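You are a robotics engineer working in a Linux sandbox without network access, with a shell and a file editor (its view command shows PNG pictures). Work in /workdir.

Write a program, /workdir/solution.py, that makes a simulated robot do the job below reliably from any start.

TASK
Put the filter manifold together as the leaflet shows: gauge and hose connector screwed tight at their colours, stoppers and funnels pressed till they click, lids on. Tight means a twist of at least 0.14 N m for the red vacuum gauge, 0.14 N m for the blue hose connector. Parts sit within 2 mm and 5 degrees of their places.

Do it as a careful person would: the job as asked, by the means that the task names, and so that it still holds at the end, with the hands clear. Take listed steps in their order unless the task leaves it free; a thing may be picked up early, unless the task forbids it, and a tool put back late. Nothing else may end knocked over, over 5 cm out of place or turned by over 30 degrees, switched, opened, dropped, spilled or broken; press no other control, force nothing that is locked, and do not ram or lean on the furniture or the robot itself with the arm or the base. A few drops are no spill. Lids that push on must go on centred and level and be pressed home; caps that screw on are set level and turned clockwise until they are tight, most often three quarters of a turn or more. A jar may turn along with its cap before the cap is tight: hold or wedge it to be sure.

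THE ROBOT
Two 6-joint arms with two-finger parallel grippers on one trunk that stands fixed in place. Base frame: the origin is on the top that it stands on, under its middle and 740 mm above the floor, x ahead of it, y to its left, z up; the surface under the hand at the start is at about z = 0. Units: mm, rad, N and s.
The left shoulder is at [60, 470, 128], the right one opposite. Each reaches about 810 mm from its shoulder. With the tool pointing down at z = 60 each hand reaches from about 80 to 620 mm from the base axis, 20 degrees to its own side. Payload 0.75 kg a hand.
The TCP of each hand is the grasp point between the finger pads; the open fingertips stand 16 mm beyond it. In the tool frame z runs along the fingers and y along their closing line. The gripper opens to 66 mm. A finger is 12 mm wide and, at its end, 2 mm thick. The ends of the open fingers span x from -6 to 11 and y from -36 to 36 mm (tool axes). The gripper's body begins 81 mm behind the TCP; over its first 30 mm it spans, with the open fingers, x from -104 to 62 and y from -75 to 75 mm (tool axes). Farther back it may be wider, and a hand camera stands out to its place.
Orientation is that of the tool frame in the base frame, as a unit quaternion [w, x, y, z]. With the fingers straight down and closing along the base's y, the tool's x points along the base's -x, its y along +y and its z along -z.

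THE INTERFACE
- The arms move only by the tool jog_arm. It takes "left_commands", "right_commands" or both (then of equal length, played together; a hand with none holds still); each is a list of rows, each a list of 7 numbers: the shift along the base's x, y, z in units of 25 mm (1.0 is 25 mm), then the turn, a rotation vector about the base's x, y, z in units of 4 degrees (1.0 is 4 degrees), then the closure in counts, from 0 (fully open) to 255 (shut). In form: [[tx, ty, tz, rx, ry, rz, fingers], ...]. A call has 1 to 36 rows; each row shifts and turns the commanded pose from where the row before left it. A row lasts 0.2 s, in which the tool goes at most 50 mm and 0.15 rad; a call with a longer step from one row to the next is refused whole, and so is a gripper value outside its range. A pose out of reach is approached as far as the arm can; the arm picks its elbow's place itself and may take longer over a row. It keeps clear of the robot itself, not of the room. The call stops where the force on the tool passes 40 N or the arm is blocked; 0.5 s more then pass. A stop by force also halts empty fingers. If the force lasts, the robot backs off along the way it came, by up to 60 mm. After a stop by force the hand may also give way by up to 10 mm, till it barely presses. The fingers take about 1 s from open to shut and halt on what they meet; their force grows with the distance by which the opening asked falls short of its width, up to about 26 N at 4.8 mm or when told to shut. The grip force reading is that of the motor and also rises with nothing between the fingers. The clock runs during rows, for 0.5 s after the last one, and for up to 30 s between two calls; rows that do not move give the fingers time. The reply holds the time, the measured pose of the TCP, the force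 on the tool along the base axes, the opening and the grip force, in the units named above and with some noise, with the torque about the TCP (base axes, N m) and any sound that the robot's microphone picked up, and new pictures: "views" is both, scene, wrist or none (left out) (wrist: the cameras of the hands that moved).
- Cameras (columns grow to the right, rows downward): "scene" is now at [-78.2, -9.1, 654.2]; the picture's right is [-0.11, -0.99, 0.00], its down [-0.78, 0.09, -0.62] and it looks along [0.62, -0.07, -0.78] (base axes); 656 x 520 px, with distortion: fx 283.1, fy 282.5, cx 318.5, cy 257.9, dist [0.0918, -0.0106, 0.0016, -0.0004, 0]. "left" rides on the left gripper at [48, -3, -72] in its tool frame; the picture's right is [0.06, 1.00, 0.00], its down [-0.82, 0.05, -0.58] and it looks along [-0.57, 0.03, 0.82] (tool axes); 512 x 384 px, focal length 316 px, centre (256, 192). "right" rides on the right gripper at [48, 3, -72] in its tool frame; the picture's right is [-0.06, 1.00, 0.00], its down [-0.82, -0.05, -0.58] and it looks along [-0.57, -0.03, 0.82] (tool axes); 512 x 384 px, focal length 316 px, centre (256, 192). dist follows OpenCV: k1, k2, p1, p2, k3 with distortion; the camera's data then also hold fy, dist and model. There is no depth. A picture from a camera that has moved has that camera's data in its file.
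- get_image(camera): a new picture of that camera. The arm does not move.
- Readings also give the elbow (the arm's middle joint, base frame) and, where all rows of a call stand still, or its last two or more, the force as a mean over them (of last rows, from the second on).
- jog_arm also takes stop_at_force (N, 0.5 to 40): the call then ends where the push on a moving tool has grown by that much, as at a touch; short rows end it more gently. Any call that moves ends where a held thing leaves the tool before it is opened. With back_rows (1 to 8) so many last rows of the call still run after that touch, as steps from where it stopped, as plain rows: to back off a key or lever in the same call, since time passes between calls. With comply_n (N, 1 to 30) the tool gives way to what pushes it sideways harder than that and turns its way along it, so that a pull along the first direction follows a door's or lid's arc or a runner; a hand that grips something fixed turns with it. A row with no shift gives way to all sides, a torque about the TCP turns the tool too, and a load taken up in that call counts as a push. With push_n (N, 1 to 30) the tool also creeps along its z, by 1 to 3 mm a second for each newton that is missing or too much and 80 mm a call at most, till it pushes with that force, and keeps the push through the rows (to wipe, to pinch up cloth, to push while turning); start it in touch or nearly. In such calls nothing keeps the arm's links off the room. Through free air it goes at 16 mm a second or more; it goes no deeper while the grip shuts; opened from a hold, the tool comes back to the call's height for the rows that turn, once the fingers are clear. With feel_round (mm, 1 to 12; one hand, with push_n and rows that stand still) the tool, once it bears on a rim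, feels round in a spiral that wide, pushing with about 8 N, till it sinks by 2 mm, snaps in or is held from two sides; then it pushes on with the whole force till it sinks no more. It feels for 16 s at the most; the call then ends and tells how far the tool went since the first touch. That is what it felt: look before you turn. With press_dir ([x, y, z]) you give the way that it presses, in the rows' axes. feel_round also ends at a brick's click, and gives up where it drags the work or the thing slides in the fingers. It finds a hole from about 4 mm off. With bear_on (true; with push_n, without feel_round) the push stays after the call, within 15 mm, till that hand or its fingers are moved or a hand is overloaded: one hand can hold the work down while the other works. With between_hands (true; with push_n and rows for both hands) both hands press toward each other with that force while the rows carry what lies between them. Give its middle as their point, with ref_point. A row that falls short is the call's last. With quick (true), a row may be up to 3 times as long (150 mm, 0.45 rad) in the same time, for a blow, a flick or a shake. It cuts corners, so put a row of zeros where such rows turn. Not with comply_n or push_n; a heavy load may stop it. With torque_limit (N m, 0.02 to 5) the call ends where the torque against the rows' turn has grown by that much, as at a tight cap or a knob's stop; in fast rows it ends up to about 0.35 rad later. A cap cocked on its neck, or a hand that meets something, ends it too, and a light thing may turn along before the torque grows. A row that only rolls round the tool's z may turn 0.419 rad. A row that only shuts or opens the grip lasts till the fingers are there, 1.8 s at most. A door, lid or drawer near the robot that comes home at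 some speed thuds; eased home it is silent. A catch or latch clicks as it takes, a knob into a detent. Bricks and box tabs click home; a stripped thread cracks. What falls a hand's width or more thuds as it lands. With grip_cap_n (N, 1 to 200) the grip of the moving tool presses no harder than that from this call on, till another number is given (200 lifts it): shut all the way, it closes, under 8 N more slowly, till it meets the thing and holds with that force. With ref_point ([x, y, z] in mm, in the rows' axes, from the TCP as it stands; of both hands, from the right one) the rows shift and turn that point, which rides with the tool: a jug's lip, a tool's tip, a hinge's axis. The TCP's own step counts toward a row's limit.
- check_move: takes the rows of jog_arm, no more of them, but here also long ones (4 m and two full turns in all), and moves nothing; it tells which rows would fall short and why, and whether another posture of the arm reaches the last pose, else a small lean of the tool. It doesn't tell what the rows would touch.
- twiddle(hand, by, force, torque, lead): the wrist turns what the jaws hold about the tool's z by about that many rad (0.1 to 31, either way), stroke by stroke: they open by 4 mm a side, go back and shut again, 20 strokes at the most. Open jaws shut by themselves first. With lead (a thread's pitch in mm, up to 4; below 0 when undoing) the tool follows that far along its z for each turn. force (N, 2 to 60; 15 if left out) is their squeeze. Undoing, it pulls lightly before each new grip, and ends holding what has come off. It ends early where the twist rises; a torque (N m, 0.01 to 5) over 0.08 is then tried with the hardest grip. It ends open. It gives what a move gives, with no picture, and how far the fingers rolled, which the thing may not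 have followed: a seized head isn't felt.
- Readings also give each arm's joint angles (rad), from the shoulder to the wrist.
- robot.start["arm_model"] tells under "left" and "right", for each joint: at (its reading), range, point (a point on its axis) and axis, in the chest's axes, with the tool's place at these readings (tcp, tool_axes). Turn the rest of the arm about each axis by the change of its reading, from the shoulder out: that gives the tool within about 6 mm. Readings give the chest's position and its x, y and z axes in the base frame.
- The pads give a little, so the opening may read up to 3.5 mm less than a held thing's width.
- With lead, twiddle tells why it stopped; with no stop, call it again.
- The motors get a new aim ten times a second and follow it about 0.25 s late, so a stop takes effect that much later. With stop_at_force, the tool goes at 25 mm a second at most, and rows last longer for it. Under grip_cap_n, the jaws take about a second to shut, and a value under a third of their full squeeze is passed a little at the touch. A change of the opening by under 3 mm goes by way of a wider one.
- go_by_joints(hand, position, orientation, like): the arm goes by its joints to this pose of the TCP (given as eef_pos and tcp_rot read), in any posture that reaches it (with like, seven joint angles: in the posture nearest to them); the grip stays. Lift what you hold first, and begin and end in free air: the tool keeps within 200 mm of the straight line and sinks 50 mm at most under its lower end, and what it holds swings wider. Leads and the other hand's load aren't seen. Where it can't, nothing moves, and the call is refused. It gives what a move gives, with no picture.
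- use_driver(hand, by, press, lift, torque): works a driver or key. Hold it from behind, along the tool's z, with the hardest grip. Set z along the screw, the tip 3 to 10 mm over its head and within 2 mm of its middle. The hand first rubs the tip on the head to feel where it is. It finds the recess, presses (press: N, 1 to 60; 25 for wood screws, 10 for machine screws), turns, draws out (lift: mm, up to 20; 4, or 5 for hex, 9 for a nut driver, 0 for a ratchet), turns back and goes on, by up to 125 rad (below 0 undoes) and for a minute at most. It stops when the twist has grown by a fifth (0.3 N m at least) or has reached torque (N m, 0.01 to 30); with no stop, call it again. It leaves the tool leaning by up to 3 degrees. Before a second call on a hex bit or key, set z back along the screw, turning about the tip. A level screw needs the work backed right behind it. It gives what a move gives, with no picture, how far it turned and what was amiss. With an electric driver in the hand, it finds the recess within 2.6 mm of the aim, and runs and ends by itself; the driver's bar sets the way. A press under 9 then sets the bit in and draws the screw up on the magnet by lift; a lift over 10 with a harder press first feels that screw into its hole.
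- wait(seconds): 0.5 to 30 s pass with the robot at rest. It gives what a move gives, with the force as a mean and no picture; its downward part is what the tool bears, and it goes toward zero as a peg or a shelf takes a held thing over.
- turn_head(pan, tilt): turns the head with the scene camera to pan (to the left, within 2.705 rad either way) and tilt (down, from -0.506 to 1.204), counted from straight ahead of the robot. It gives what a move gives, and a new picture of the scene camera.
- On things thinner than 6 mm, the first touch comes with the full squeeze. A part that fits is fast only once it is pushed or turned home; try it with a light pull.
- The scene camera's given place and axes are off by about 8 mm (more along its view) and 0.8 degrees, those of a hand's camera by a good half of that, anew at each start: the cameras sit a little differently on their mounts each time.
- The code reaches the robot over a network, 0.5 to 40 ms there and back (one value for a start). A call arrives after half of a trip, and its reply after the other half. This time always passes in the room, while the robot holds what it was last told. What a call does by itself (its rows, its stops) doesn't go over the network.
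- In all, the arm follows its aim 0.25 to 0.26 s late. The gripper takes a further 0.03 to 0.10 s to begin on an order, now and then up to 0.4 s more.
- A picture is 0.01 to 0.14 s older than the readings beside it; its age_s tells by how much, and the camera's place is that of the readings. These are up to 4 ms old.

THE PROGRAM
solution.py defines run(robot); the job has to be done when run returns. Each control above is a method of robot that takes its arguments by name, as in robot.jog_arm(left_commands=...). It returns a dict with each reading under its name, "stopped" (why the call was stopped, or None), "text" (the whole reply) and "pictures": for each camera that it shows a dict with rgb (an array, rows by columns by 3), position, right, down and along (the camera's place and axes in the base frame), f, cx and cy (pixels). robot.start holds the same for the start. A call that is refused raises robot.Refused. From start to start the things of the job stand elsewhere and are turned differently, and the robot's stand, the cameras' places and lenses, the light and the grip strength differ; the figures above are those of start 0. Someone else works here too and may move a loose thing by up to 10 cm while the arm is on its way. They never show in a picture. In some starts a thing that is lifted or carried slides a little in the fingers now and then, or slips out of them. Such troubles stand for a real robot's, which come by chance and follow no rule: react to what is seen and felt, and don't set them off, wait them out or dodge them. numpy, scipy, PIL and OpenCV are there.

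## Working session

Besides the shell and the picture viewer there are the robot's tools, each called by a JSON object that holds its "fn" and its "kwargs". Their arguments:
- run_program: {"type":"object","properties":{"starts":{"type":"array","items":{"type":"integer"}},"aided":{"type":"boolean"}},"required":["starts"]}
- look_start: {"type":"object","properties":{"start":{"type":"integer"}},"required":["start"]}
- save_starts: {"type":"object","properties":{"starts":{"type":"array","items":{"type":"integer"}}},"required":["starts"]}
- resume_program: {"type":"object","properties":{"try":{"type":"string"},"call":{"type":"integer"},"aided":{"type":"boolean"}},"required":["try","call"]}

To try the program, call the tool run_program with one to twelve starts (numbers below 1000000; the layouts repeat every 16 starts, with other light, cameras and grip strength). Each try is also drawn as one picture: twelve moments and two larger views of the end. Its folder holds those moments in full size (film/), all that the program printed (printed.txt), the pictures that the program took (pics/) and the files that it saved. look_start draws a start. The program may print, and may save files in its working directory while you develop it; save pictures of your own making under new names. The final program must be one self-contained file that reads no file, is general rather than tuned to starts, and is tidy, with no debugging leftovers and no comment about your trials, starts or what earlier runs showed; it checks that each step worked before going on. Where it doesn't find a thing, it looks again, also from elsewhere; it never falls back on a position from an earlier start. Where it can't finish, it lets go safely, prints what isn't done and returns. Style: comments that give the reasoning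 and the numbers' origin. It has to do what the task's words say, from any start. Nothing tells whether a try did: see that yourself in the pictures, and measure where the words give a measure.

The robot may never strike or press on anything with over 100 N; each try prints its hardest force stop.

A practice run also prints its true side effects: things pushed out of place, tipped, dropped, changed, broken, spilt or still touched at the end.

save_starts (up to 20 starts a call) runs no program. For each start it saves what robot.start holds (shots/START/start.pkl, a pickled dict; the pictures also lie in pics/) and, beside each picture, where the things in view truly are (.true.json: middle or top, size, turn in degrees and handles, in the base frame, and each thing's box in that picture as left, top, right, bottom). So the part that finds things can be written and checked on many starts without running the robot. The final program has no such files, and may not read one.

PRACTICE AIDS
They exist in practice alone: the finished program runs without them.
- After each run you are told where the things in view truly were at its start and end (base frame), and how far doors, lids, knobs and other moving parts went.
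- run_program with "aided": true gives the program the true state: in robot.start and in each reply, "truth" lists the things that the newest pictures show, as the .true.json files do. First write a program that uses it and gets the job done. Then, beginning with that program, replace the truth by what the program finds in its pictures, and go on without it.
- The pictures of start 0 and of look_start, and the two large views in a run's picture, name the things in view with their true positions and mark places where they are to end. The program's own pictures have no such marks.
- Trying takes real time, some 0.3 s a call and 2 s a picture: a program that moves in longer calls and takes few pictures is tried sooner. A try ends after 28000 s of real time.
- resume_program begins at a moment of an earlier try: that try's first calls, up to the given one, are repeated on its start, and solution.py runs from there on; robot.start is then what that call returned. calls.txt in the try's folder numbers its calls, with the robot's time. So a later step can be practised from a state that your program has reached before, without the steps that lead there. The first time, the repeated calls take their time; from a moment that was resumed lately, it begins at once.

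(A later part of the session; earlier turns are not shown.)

View /workdir/tmp/m0.png

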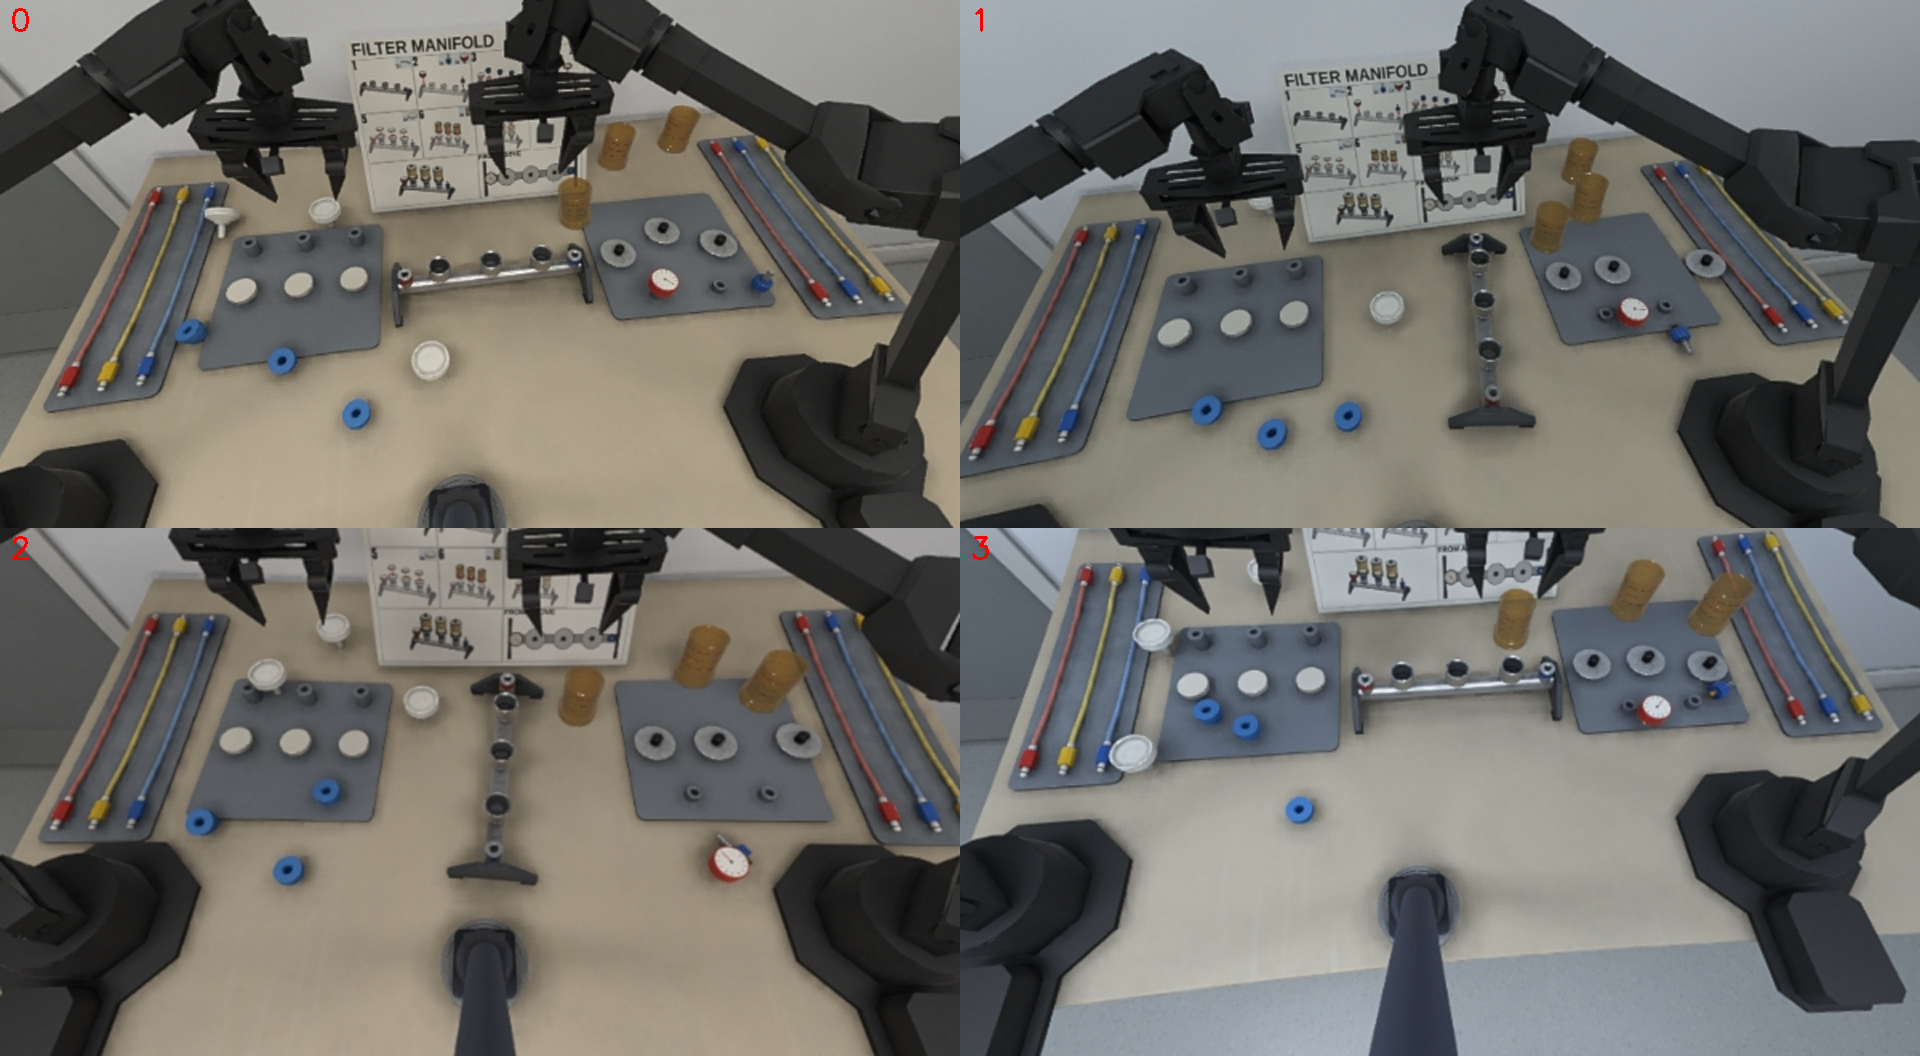

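View /workdir/tmp/m1.png

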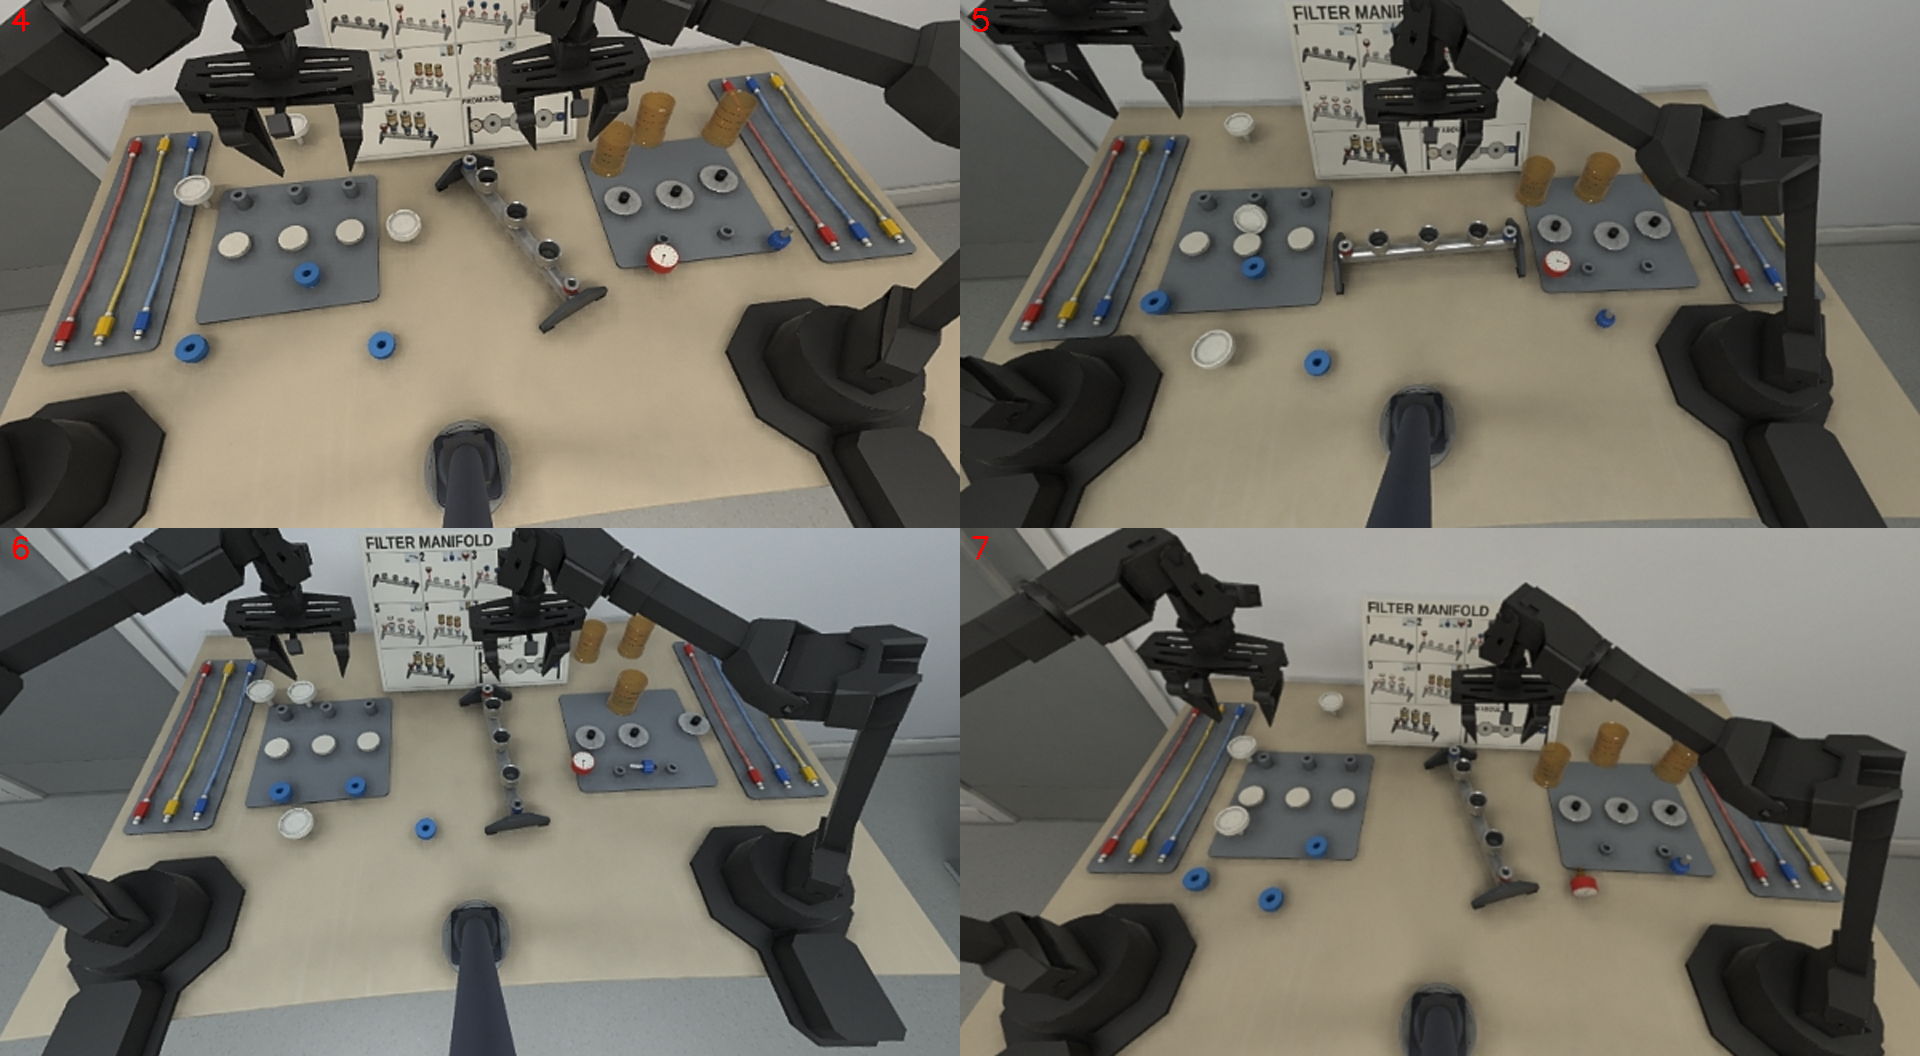

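View /workdir/tmp/m2.png

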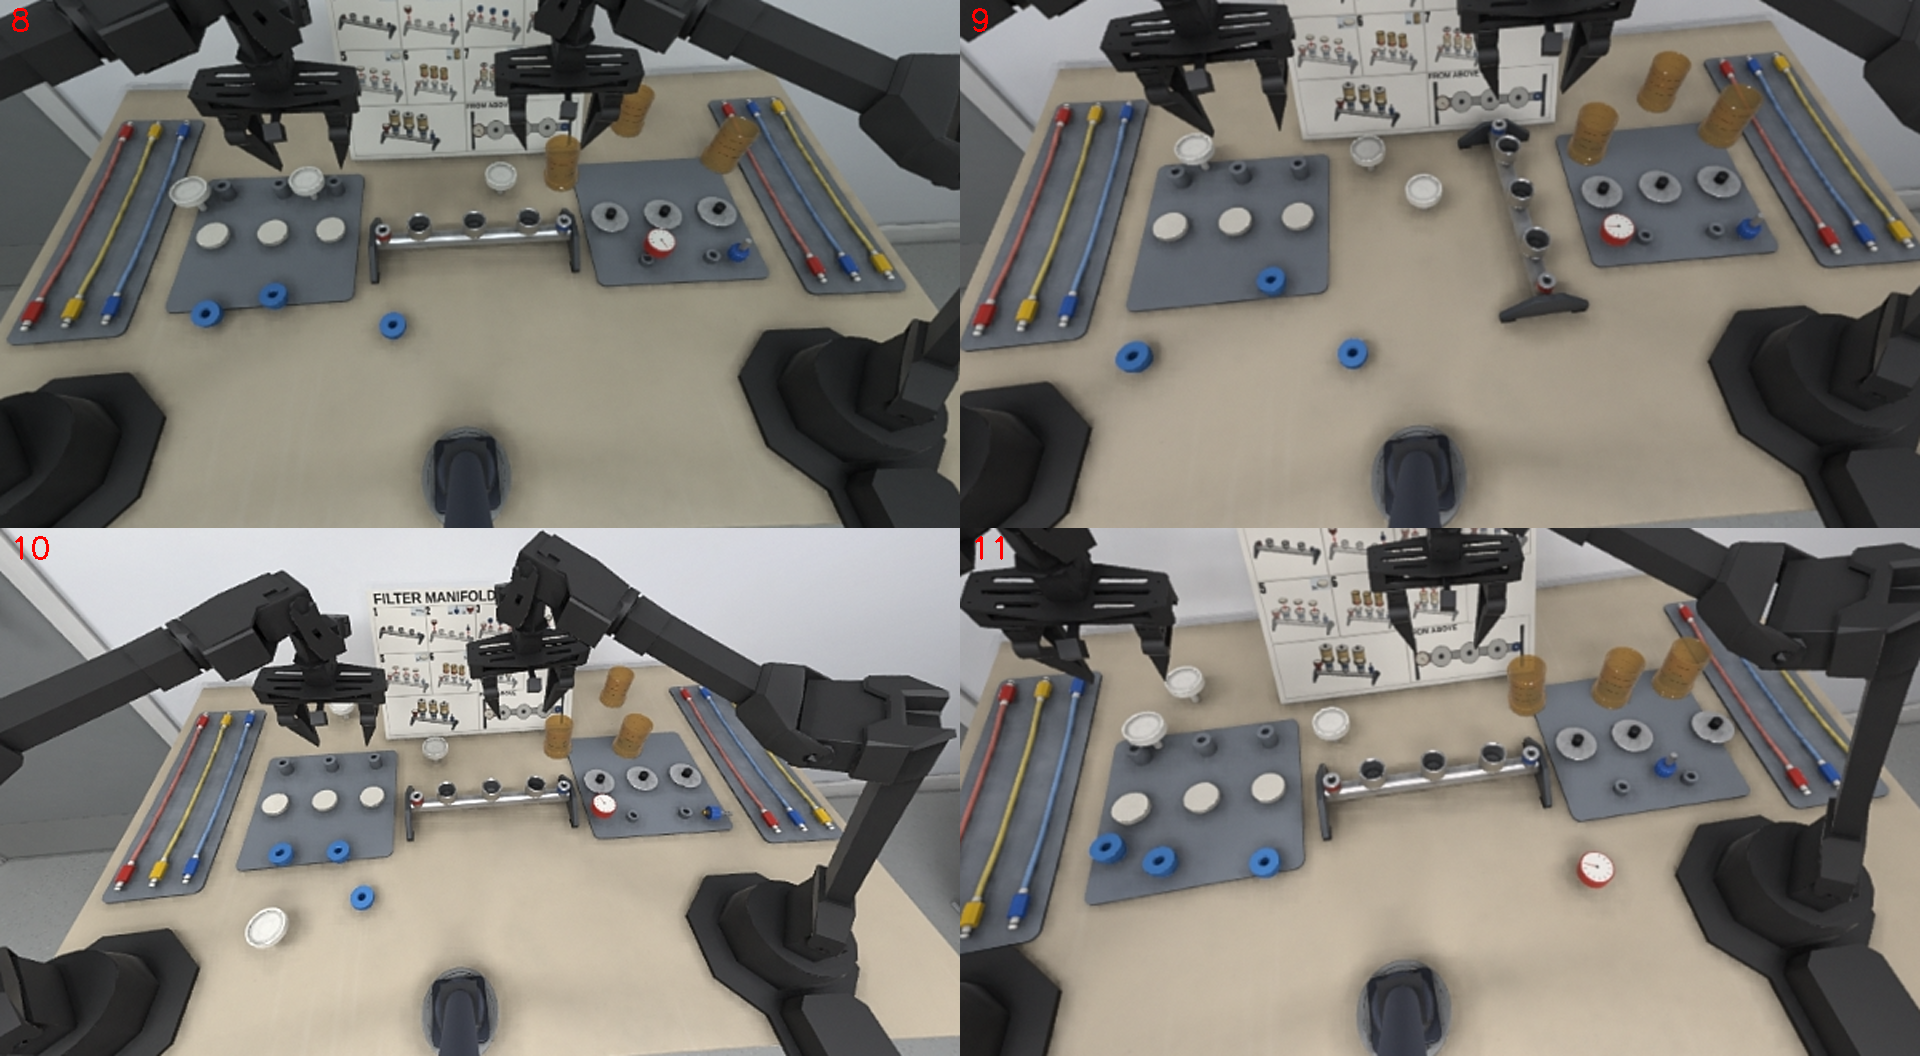

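View /workdir/tmp/m3.png

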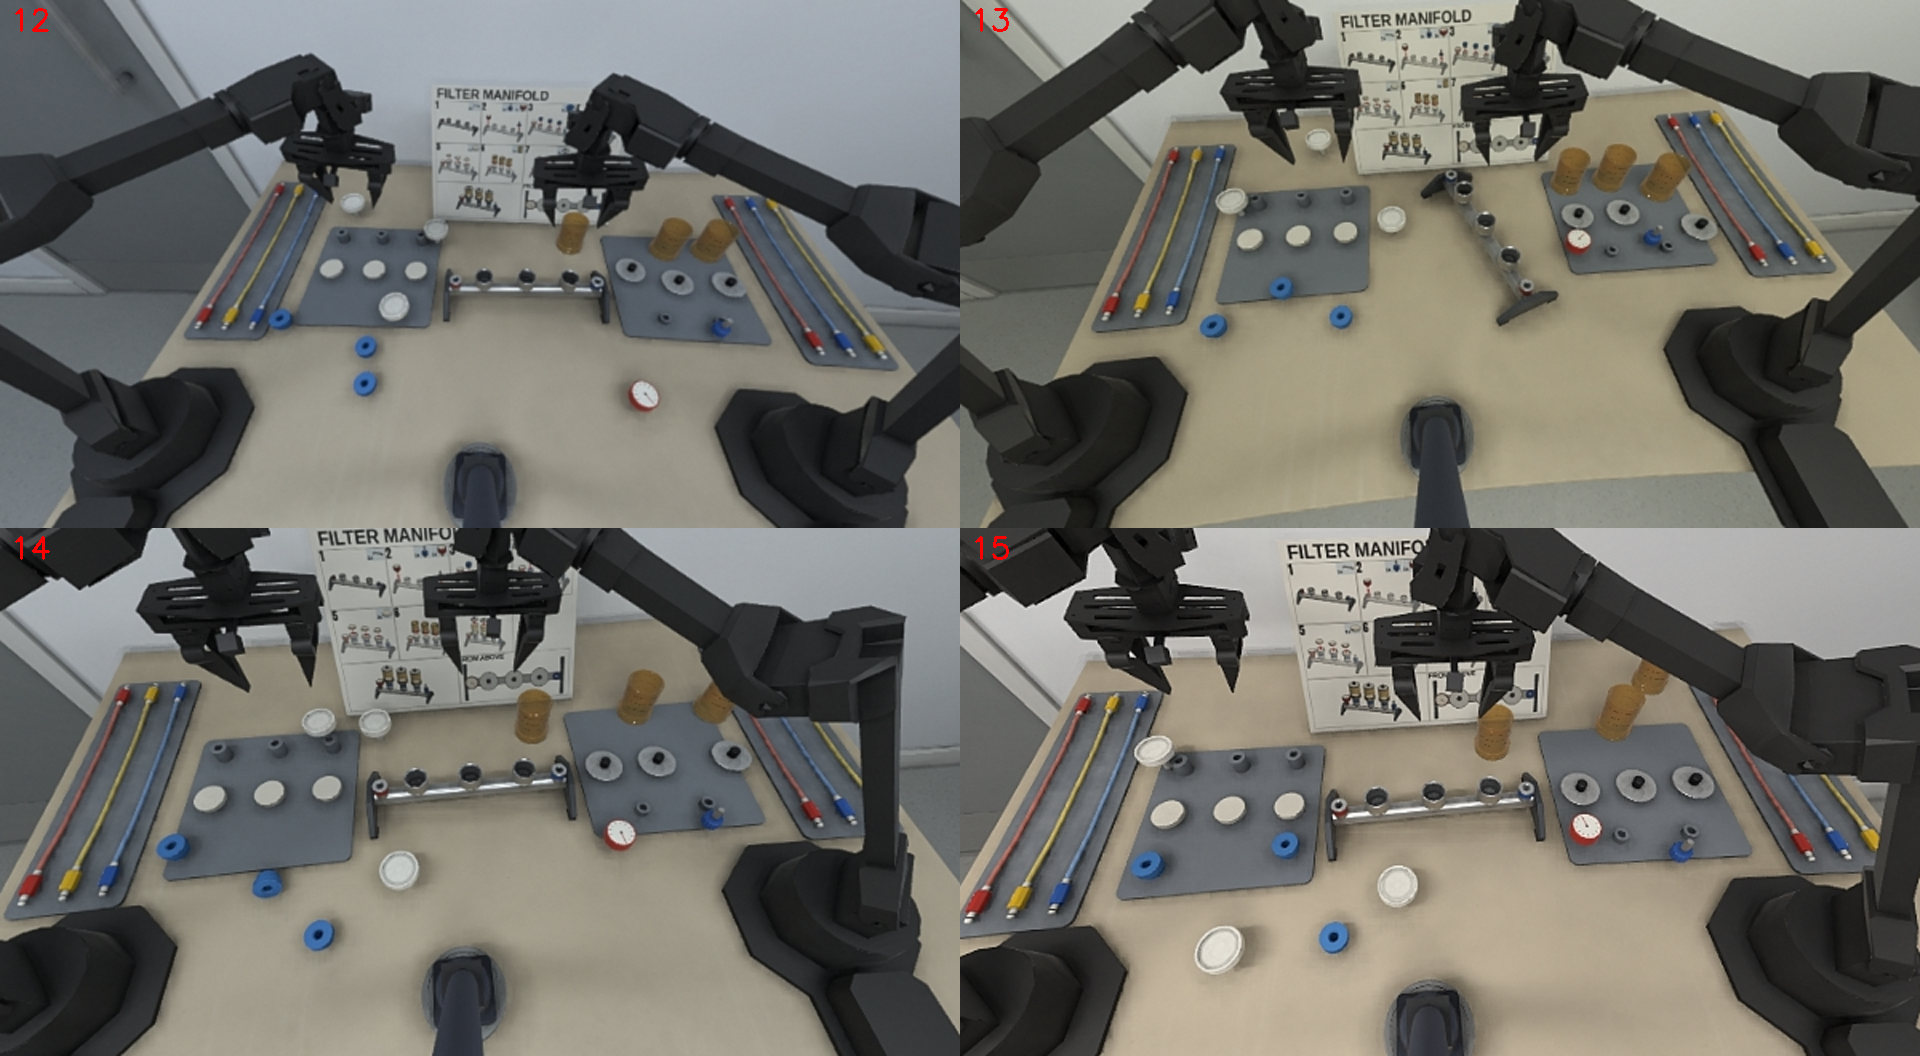

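```bash
cd /workdir; cat > solution.py <<'E'
import numpy as np, os, time, pickle
from scipy.spatial.transform import Rotation as Rot
np.set_printoptions(precision=2, suppress=True, linewidth=160)
def qR(q): return Rot.from_quat([q[1],q[2],q[3],q[0]]).as_matrix()
DOWN=np.diag([-1.,1,-1])
def run(robot):
    print(os.getcwd(), os.listdir('.'), os.path.exists('/workdir/shots'), os.cpu_count())
    print([a for a in dir(robot) if not a.startswith('_')])
    st=dict(robot.start)
    cmd={h:[np.array(st[h+'_eef_pos']),qR(st[h+'_tcp_rot'])] for h in('left','right')}
    def go(h,p,R,g=0,views='none',n=None):
        p=np.array(p,float)
        d=p-cmd[h][0]; rv=Rot.from_matrix(R@cmd[h][1].T).as_rotvec()
        n=n or int(max(1,np.ceil(np.linalg.norm(d)/30),np.ceil(np.linalg.norm(rv)/0.12)))
        row=list(d/n/25)+list(np.degrees(rv)/n/4)+[g]
        t=time.time()
        r=robot.jog_arm(**{h+'_commands':[row]*n+[[0]*6+[g]]*2},views=views)
        cmd[h]=[p,R]
        print(h,'cmd',p,'got',np.array(r[h+'_eef_pos'])-p,np.degrees(Rot.from_matrix(qR(r[h+'_tcp_rot'])@R.T).as_rotvec()),r[h+'_ft_force'],r['stopped'],r['clock'],round(time.time()-t,2))
        return r
    r=go('left',[300,350,280],DOWN)
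    print(r['text']); print(r.keys())
    Ry=lambda a:Rot.from_euler('y',a,degrees=True).as_matrix()
    r=go('right',[330,-350,280],DOWN,views='scene')
    r=robot.turn_head(pan=-0.1,tilt=0.6)
    for y in(-170,-70,30):
        for z in (290,200):
            r=go('right',[440,y,z],Ry(-25)@DOWN,views='wrist')
    r=go('right',[330,-130,280],DOWN,views='wrist')
    for i in range(4):
        r=go('right',[330,-130,280],DOWN)
    for i in range(8):
        r=go('right',[330+i,-130,280],DOWN)
    for i in range(8):
        r=go('right',[337,-130,280-i],DOWN)
    r=go('right',[337,-130,273],DOWN,g=255,views='wrist',n=6)
    print(r['text'])
    print(r.get('truth'))
E
```

```text
(no output)
```

{"fn": "run_program", "kwargs": {"starts": [0], "aided": true}}

```text
start 0: the program ran to its end; ended at 45 s after 31 calls; force stops 0; side effects: none; picture: runs/003_start0/film.png
truly, at the start (base frame, mm): steel manifold middle [336.0, -79.0, 38.0], turned -89.0 degrees; filter base middle [519.0, 387.0, 16.0], turned 92.0 degrees; glass frit middle [367.0, 323.0, 17.0], turned -90.0 degrees; funnel lid middle [367.0, -307.0, 19.0], turned -90.0 degrees; filter base middle [505.0, 199.0, 25.0], turned -52.0 degrees; glass frit middle [367.0, 235.0, 17.0], turned -90.0 degrees; funnel lid middle [406.0, -399.0, 19.0], turned 123.0 degrees; filter base middle [196.0, 26.0, 25.0], turned -180.0 degrees; glass frit middle [367.0, 147.0, 17.0], turned -90.0 degrees; funnel lid middle [367.0, -483.0, 19.0], turned -90.0 degrees; blue stopper middle [301.0, 378.0, 15.0], turned -84.0 degrees; filter funnel middle [465.0, -251.0, 43.0], turned 51.0 degrees; blue stopper middle [236.0, 238.0, 16.0], turned 36.0 degrees; filter funnel middle [613.0,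 -375.0, 39.0], turned -40.0 degrees; blue stopper middle [144.0, 130.0, 13.0], turned -47.0 degrees; filter funnel middle [647.0, -515.0, 39.0], turned -58.0 degrees
truly, at the end (base frame, mm): steel manifold middle [336.0, -79.0, 38.0], turned -89.0 degrees; filter base middle [519.0, 387.0, 16.0], turned 92.0 degrees; glass frit middle [367.0, 323.0, 17.0], turned -90.0 degrees; funnel lid middle [367.0, -307.0, 19.0], turned -90.0 degrees; filter base middle [505.0, 199.0, 25.0], turned -52.0 degrees; glass frit middle [367.0, 235.0, 17.0], turned -90.0 degrees; funnel lid middle [406.0, -399.0, 19.0], turned 123.0 degrees; filter base middle [196.0, 26.0, 25.0], turned -180.0 degrees; glass frit middle [367.0, 147.0, 17.0], turned -90.0 degrees; funnel lid middle [367.0, -483.0, 19.0], turned -90.0 degrees; blue stopper middle [301.0, 378.0, 15.0], turned -84.0 degrees; filter funnel middle [465.0, -251.0, 43.0], turned 51.0 degrees; blue stopper middle [236.0, 238.0, 16.0], turned 36.0 degrees; filter funnel middle [613.0, -375.0, 39.0], turned -40.0 degrees; blue stopper middle [144.0, 130.0, 13.0], turned -47.0 degrees; filter funnel middle [647.0, -515.0, 39.0], turned -58.0 degrees
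ngles: [0.792, 0.113, 0.0, 1.449, 0.005, 1.574, 0.794]
right_elbow: [125.5, -404.0, 416.6]
right joints allow a turn about the tool's z of: [2.269, -3.84]
chest position: [-0.1, -0.1, 128.0]
chest axes: [[1.0, 0.0, 0.0], [0.0, 1.0, 0.0], [0.0, 0.0, 1.0]]
head pan, tilt: [-0.099, 0.599]
[{'name': 'steel manifold', 'centre': [336.0, -79.0, 38.0], 'size': [322.0, 120.0, 75.0], 'yaw': -89.0, 'tilt': 0, 'foot_top_z': [0.0, 75.0]}, {'name': 'filter base', 'centre': [519.0, 387.0, 16.0], 'size': [52.0, 52.0, 50.0], 'yaw': 92.0, 'tilt': 60, 'foot_top_z': [-22.0, 54.0]}, {'name': 'glass frit', 'centre': [367.0, 323.0, 17.0], 'size': [44.0, 44.0, 9.0], 'yaw': -90.0, 'tilt': 0, 'foot_top_z': [12.0, 21.0]}, {'name': 'funnel lid', 'centre': [367.0, -307.0, 19.0], 'size': [60.0, 60.0, 25.0], 'yaw': -90.0, 'tilt': 0, 'foot_top_z': [6.0, 31.0]}, {'name': 'filter base', 'centre': [505.0, 199.0, 25.0], 'size': [52.0, 52.0, 50.0], 'yaw': -52.0, 'tilt': 0, 'foot_top_z': [0.0, 51.0]}, {'name': 'glass frit', 'centre': [367.0, 235.0, 17.0], 'size': [44.0, 44.0, 9.0], 'yaw': -90.0, 'tilt': 0, 'foot_top_z': [12.0, 21.0]}, {'name': 'funnel lid', 'centre': [406.0, -399.0, 19.0], 'size': [60.0, 60.0, 25.0], 'yaw': 123.0, 'tilt': 0, 'foot_top_z': [6.0, 31.0]}, {'name': 'filter base', 'centre': [196.0, 26.0, 25.0], 'size': [52.0, 52.0, 50.0], 'yaw': -180.0, 'tilt': 0, 'foot_top_z': [0.0, 51.0]}, {'name': 'glass frit', 'centre': [367.0, 147.0, 17.0], 'size': [44.0, 44.0, 9.0], 'yaw': -90.0, 'tilt': 0, 'foot_top_z': [12.0, 21.0]}, {'name': 'funnel lid', 'centre': [367.0, -483.0, 19.0], 'size': [60.0, 60.0, 25.0], 'yaw': -90.0, 'tilt': 0, 'foot_top_z': [6.0, 31.0]}, {'name': 'blue stopper', 'centre': [301.0, 378.0, 15.0], 'size': [36.0, 36.0, 25.0], 'yaw': -84.0, 'tilt': 15, 'foot_top_z': [-2.0, 33.0]},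 {'name': 'filter funnel', 'centre': [465.0, -251.0, 43.0], 'size': [60.0, 60.0, 78.0], 'yaw': 51.0, 'tilt': 10, 'foot_top_z': [-2.0, 89.0]}, {'name': 'blue stopper', 'centre': [236.0, 238.0, 16.0], 'size': [36.0, 36.0, 25.0], 'yaw': 36.0, 'tilt': 20, 'foot_top_z': [-4.0, 36.0]}, {'name': 'filter funnel', 'centre': [613.0, -375.0, 39.0], 'size': [60.0, 60.0, 78.0], 'yaw': -40.0, 'tilt': 0, 'foot_top_z': [0.0, 78.0]}, {'name': 'blue stopper', 'centre': [144.0, 130.0, 13.0], 'size': [36.0, 36.0, 25.0], 'yaw': -47.0, 'tilt': 0, 'foot_top_z': [0.0, 25.0]}, {'name': 'filter funnel', 'centre': [647.0, -515.0, 39.0], 'size': [60.0, 60.0, 78.0], 'yaw': -58.0, 'tilt': 0, 'foot_top_z': [0.0, 78.0]}]
```

```bash
cd /workdir/runs/003_start0; ls . pics film; cut -c1-260 printed.txt | head -120; head -c 1500 calls.txt
```

```text
.:
calls.txt
film
film.png
pics
printed.txt
solution.py

film:
00_0s.png
01_5s.png
02_6s.png
03_6s.png
04_12s.png
05_19s.png
06_25s.png
07_31s.png
08_36s.png
09_36s.png
10_42s.png
11_45s.png

pics:
000_left.json
000_left.png
000_right.json
000_right.png
000_scene.json
000_scene.png
002_scene.json
002_scene.png
003_scene.json
003_scene.png
004_right.json
004_right.png
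005_right.json
005_right.png
006_right.json
006_right.png
008_right.json
008_right.png
009_right.json
009_right.png
010_right.json
010_right.png
011_right.json
011_right.png
037_right.json
037_right.png
/workdir/runs/003_start0 ['.link', 'solution.py', 'printed.txt', 'pics'] True 2
['Refused', 'start']
left cmd [300. 350. 280.] got [ 2.7 -2.1  1.4] [-0.34  0.34  0.11] [7.1, -3.8, 3.8] None 2.4 2.41
clock: 2.4
left_eef_pos: [302.7, 347.9, 281.4]
left_tcp_rot: [-0.003, -0.001, 1.0, -0.003]
left_ft_force: [7.1, -3.8, 3.8]
left_mean force: [6.09, -3.12, 3.78]
left_torque: [-0.06, -0.2, 0.03]
left_width: 66.0
left_grasp_force: 0.0
left_joint angles: [0.459, -0.276, 0.0, 1.684, 0.009, 1.733, 0.463]
left_elbow: [35.7, 480.8, 434.4]
right_eef_pos: [330.4, -128.2, 277.4]
right_tcp_rot: [-0.004, -0.001, 1.0, -0.006]
right_ft_force: [-3.9, -4.5, -4.2]
right_mean force: [-4.5, -5.39, -5.05]
right_torque: [0.11, -0.14, -0.04]
right_width: 66.1
right_grasp_force: 0.0
right_joint angles: [0.901, 0.319, 0.0, 0.97, 0.0, 1.868, 0.899]
right_elbow: [158.0, -351.1, 392.6]
left joints allow a turn about the tool's z of: [3.491, -2.443]
chest position: [-0.1, -0.1, 128.0]
chest axes: [[1.0, 0.0, 0.0], [0.0, 1.0, 0.0], [0.0, 0.0, 1.0]]
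head pan, tilt: [-0.11, 0.895]
dict_keys(['stopped', 'text', 'clock', 'left_eef_pos', 'left_tcp_rot', 'left_ft_force', 'left_mean force', 'left_torque', 'left_width', 'left_grasp_force', 'left_joint angles', 'left_elbow', 'right_eef_pos', 'right_tcp_rot', 'right_ft_force', 'right_mean force
right cmd [ 330. -350.  280.] got [ 1.  -0.2  1.8] [0.34 0.57 0.  ] [6.1, 3.2, 4.8] None 4.9 4.04
right cmd [ 440. -170.  290.] got [-2.8 -2.8  0.3] [0.37 0.29 0.43] [-7.1, -7.4, -5.0] None 8.7 3.04
right cmd [ 440. -170.  200.] got [-0.8 -0.3 -6.6] [-0.16  0.76  0.2 ] [6.2, 6.5, 3.8] None 10.3 2.39
right cmd [440. -70. 290.] got [-0.3 -1.7  0. ] [0.42 0.18 0.21] [-8.0, -11.4, -9.0] None 12.3 3.21
right cmd [440. -70. 200.] got [  1.1   1.1 -17. ] [-0.99  1.1   0.25] [9.4, 11.7, 3.4] None 13.8 2.64
right cmd [440.  30. 290.] got [ -0.4 -56.9 -52.4] [0.42 0.04 0.21] [-3.5, -5.9, -1.6] None 15.0 2.02
right cmd [440.  30. 200.] got [ -1.4 -57.9 -72.6] [-1.24  1.1   0.31] [9.1, 13.4, 1.8] None 16.7 2.38
right cmd [ 330. -130.  280.] got [ -0.2 -53.8 -58.2] [-0.34  0.34  0.  ] [6.0, 7.4, 2.4] None 19.0 2.73
right cmd [ 330. -130.  280.] got [ -0.3 -54.  -58.3] [-0.34  0.34  0.  ] [6.9, 7.2, 2.1] None 20.2 1.4
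right cmd [ 330. -130.  280.] got [ -0.4 -54.2 -58.3] [-0.34  0.34  0.  ] [5.8, 5.9, 2.4] None 21.3 1.03
right cmd [ 330. -130.  280.] got [ -0.3 -54.4 -58. ] [-0.34  0.34  0.  ] [4.8, 6.1, 0.6] None 22.5 1.19
right cmd [ 330. -130.  280.] got [ -0.4 -54.6 -58. ] [-0.34  0.34  0.  ] [4.2, 6.1, 1.1] None 23.6 1.1
right cmd [ 330. -130.  280.] got [ -0.5 -54.8 -57.9] [-0.34  0.34  0.  ] [5.3, 4.9, 1.3] None 24.8 0.91
right cmd [ 331. -130.  280.] got [ -1.  -55.7 -57.9] [-0.34  0.34 -0.11] [1.6, 2.0, -1.1] None 25.9 2.02
right cmd [ 332. -130.  280.] got [ -1.5 -56.  -57.7] [-0.34  0.34 -0.11] [1.5, 1.5, -0.9] None 27.1 1.26
right cmd [ 333. -130.  280.] got [ -1.7 -57.2 -57.3] [-0.34  0.46 -0.11] [-1.8, -2.1, -4.7] None 28.2 1.26
right cmd [ 334. -130.  280.] got [ -2.1 -57.7 -57.1] [-0.34  0.34 -0.11] [-2.1, -1.2, -3.3] None 29.4 1.32
right cmd [ 335. -130.  280.] got [ -1.9 -58.1 -55.3] [-0.23  0.23 -0.11] [-3.4, -2.8, -5.6] None 30.5 1.25
right cmd [ 336. -130.  280.] got [ -1.7 -58.5 -54.6] [ 0.    0.11 -0.11] [-3.3, -5.2, -4.3] None 31.7 2.01
right cmd [ 337. -130.  280.] got [ -2.5 -58.5 -54.3] [ 0.    0.11 -0.11] [-2.5, -1.4, -3.2] None 32.8 1.42
right cmd [ 337. -130.  280.] got [ -2.4 -58.5 -54.1] [ 0.    0.11 -0.11] [-1.9, -1.3, -1.7] None 34.0 1.39
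right cmd [ 337. -130.  279.] got [ -2.4 -58.5 -52.9] [ 0.    0.11 -0.11] [-0.5, 0.4, 1.3] None 35.1 1.22
right cmd [ 337. -130.  278.] got [ -2.  -58.3 -51.9] [ 0.11  0.   -0.11] [1.8, 1.7, 2.0] None 36.3 1.52
right cmd [ 337. -130.  277.] got [ -1.6 -58.1 -51. ] [ 0.23 -0.11 -0.11] [1.7, 1.7, 2.2] None 37.4 2.06
right cmd [ 337. -130.  276.] got [ -0.9 -58.2 -50.8] [ 0.34 -0.23 -0.11] [2.8, 4.0, 4.6] None 38.5 1.23
right cmd [ 337. -130.  275.] got [ -1.  -58.3 -50.1] [ 0.34 -0.23 -0.11] [2.8, 3.1, 3.9] None 39.7 1.19
right cmd [ 337. -130.  274.] got [ -0.7 -58.2 -50.5] [ 0.34 -0.23 -0.11] [2.9, 3.6, 4.1] None 40.8 1.49
right cmd [ 337. -130.  273.] got [ -1.1 -58.3 -50.8] [ 0.34 -0.11 -0.11] [4.6, 3.4, 3.6] None 42.0 1.29
right cmd [ 337. -130.  273.] got [ -1.1 -58.3 -51. ] [ 0.46  0.   -0.11] [-0.9, -0.6, -0.6] None 44.9 5.01
clock: 44.9
left_eef_pos: [299.8, 349.8, 282.6]
left_tcp_rot: [-0.002, -0.002, 1.0, -0.004]
left_ft_force: [1.2, -1.3, -0.2]
left_mean force: [1.44, -0.77, 0.35]
left_torque: [0.0, 0.0, -0.01]
left_width: 66.0
left_grasp_force: 0.1
left_joint angles: [0.457, -0.286, 0.0, 1.691, 0.01, 1.737, 0.463]
left_elbow: [37.5, 484.6, 431.0]
right_eef_pos: [335.9, -188.3, 222.0]
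right_tcp_rot: [0.0, 0.001, 1.0, 0.004]
right_ft_force: [-0.9, -0.6, -0.6]
right_mean force: [0.62, 0.74, 0.6]
right_torque: [0.18, -0.11, -0.01]
right_width: 0.0
right_grasp_force: 18.1
right_joint angles: [0.792, 0.113, 0.0, 1.449, 0.005, 1.574, 0.794]
right_elbow: [125.5, -404.0, 416.6]
right joints allow a turn about the tool's z of: [2.269, -3.84]
chest position: [-0.1, -0.1, 128.0]
chest axes: [[1.0, 0.0, 0.0], [0.0, 1.0, 0.0], [0.0, 0.0, 1.0]]
head pan, tilt: [-0.099, 0.599]
[{'name': 'steel manifold', 'centre': [336.0, -79.0, 38.0], 'size': [322.0, 120.0, 75.0], 'yaw': -89.0, 'tilt': 0, 'foot_top_z': [0.0, 75.0]}, {'name': 'filter base', 'centre': [519.0, 387.0, 16.0], 'size': [52.0, 52.0, 50.0], 'yaw': 92.0, 'tilt': 60, 'foot_to
1 2.4 s jog_arm
2 4.9 s jog_arm
3 6.2 s turn_head
4 8.7 s jog_arm
5 10.3 s jog_arm
6 12.3 s jog_arm
7 13.8 s jog_arm
8 15.0 s jog_arm
9 16.7 s jog_arm
10 19.0 s jog_arm
11 20.2 s jog_arm
12 21.3 s jog_arm
13 22.5 s jog_arm
14 23.6 s jog_arm
15 24.8 s jog_arm
16 25.9 s jog_arm
17 27.1 s jog_arm
18 28.2 s jog_arm
19 29.4 s jog_arm
20 30.5 s jog_arm
21 31.7 s jog_arm
22 32.8 s jog_arm
23 34.0 s jog_arm
24 35.1 s jog_arm
25 36.3 s jog_arm
26 37.4 s jog_arm
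27 38.5 s jog_arm
28 39.7 s jog_arm
29 40.8 s jog_arm
30 42.0 s jog_arm
31 44.9 s jog_arm
```

```bash
cd /workdir/runs/003_start0/pics; cat > /workdir/tile.py <<'E'
import sys, cv2, numpy as np
# usage: tile.py out cols scale rot180 files...
out,cols,sc,rot=sys.argv[1],int(sys.argv[2]),float(sys.argv[3]),int(sys.argv[4])
ims=[]
for f in sys.argv[5:]:
    im=cv2.imread(f)
    if rot and 'scene' not in f: im=im[::-1,::-1].copy()
    if im.shape[:2]!=(384,512) and ims and ims[0].shape[1]!=int(im.shape[1]*sc): im=cv2.resize(im,(ims[0].shape[1],ims[0].shape[0]),interpolation=cv2.INTER_AREA)
    else: im=cv2.resize(im,None,fx=sc,fy=sc,interpolation=cv2.INTER_CUBIC if sc>1 else cv2.INTER_AREA)
    if ims and im.shape!=ims[0].shape: im=cv2.resize(im,(ims[0].shape[1],ims[0].shape[0]))
    cv2.putText(im,f.split('/')[-1][:-4],(4,16),0,0.5,(0,255,255),1)
    ims.append(im)
while len(ims)%cols: ims.append(np.zeros_like(ims[0]))
cv2.imwrite(out,np.vstack([np.hstack(ims[i:i+cols]) for i in range(0,len(ims),cols)]))
E
python3 /workdir/tile.py /workdir/tmp/a.png 2 1.7 1 004_right.png 005_right.png 006_right.png 008_right.png
```

```text
(no output)
```

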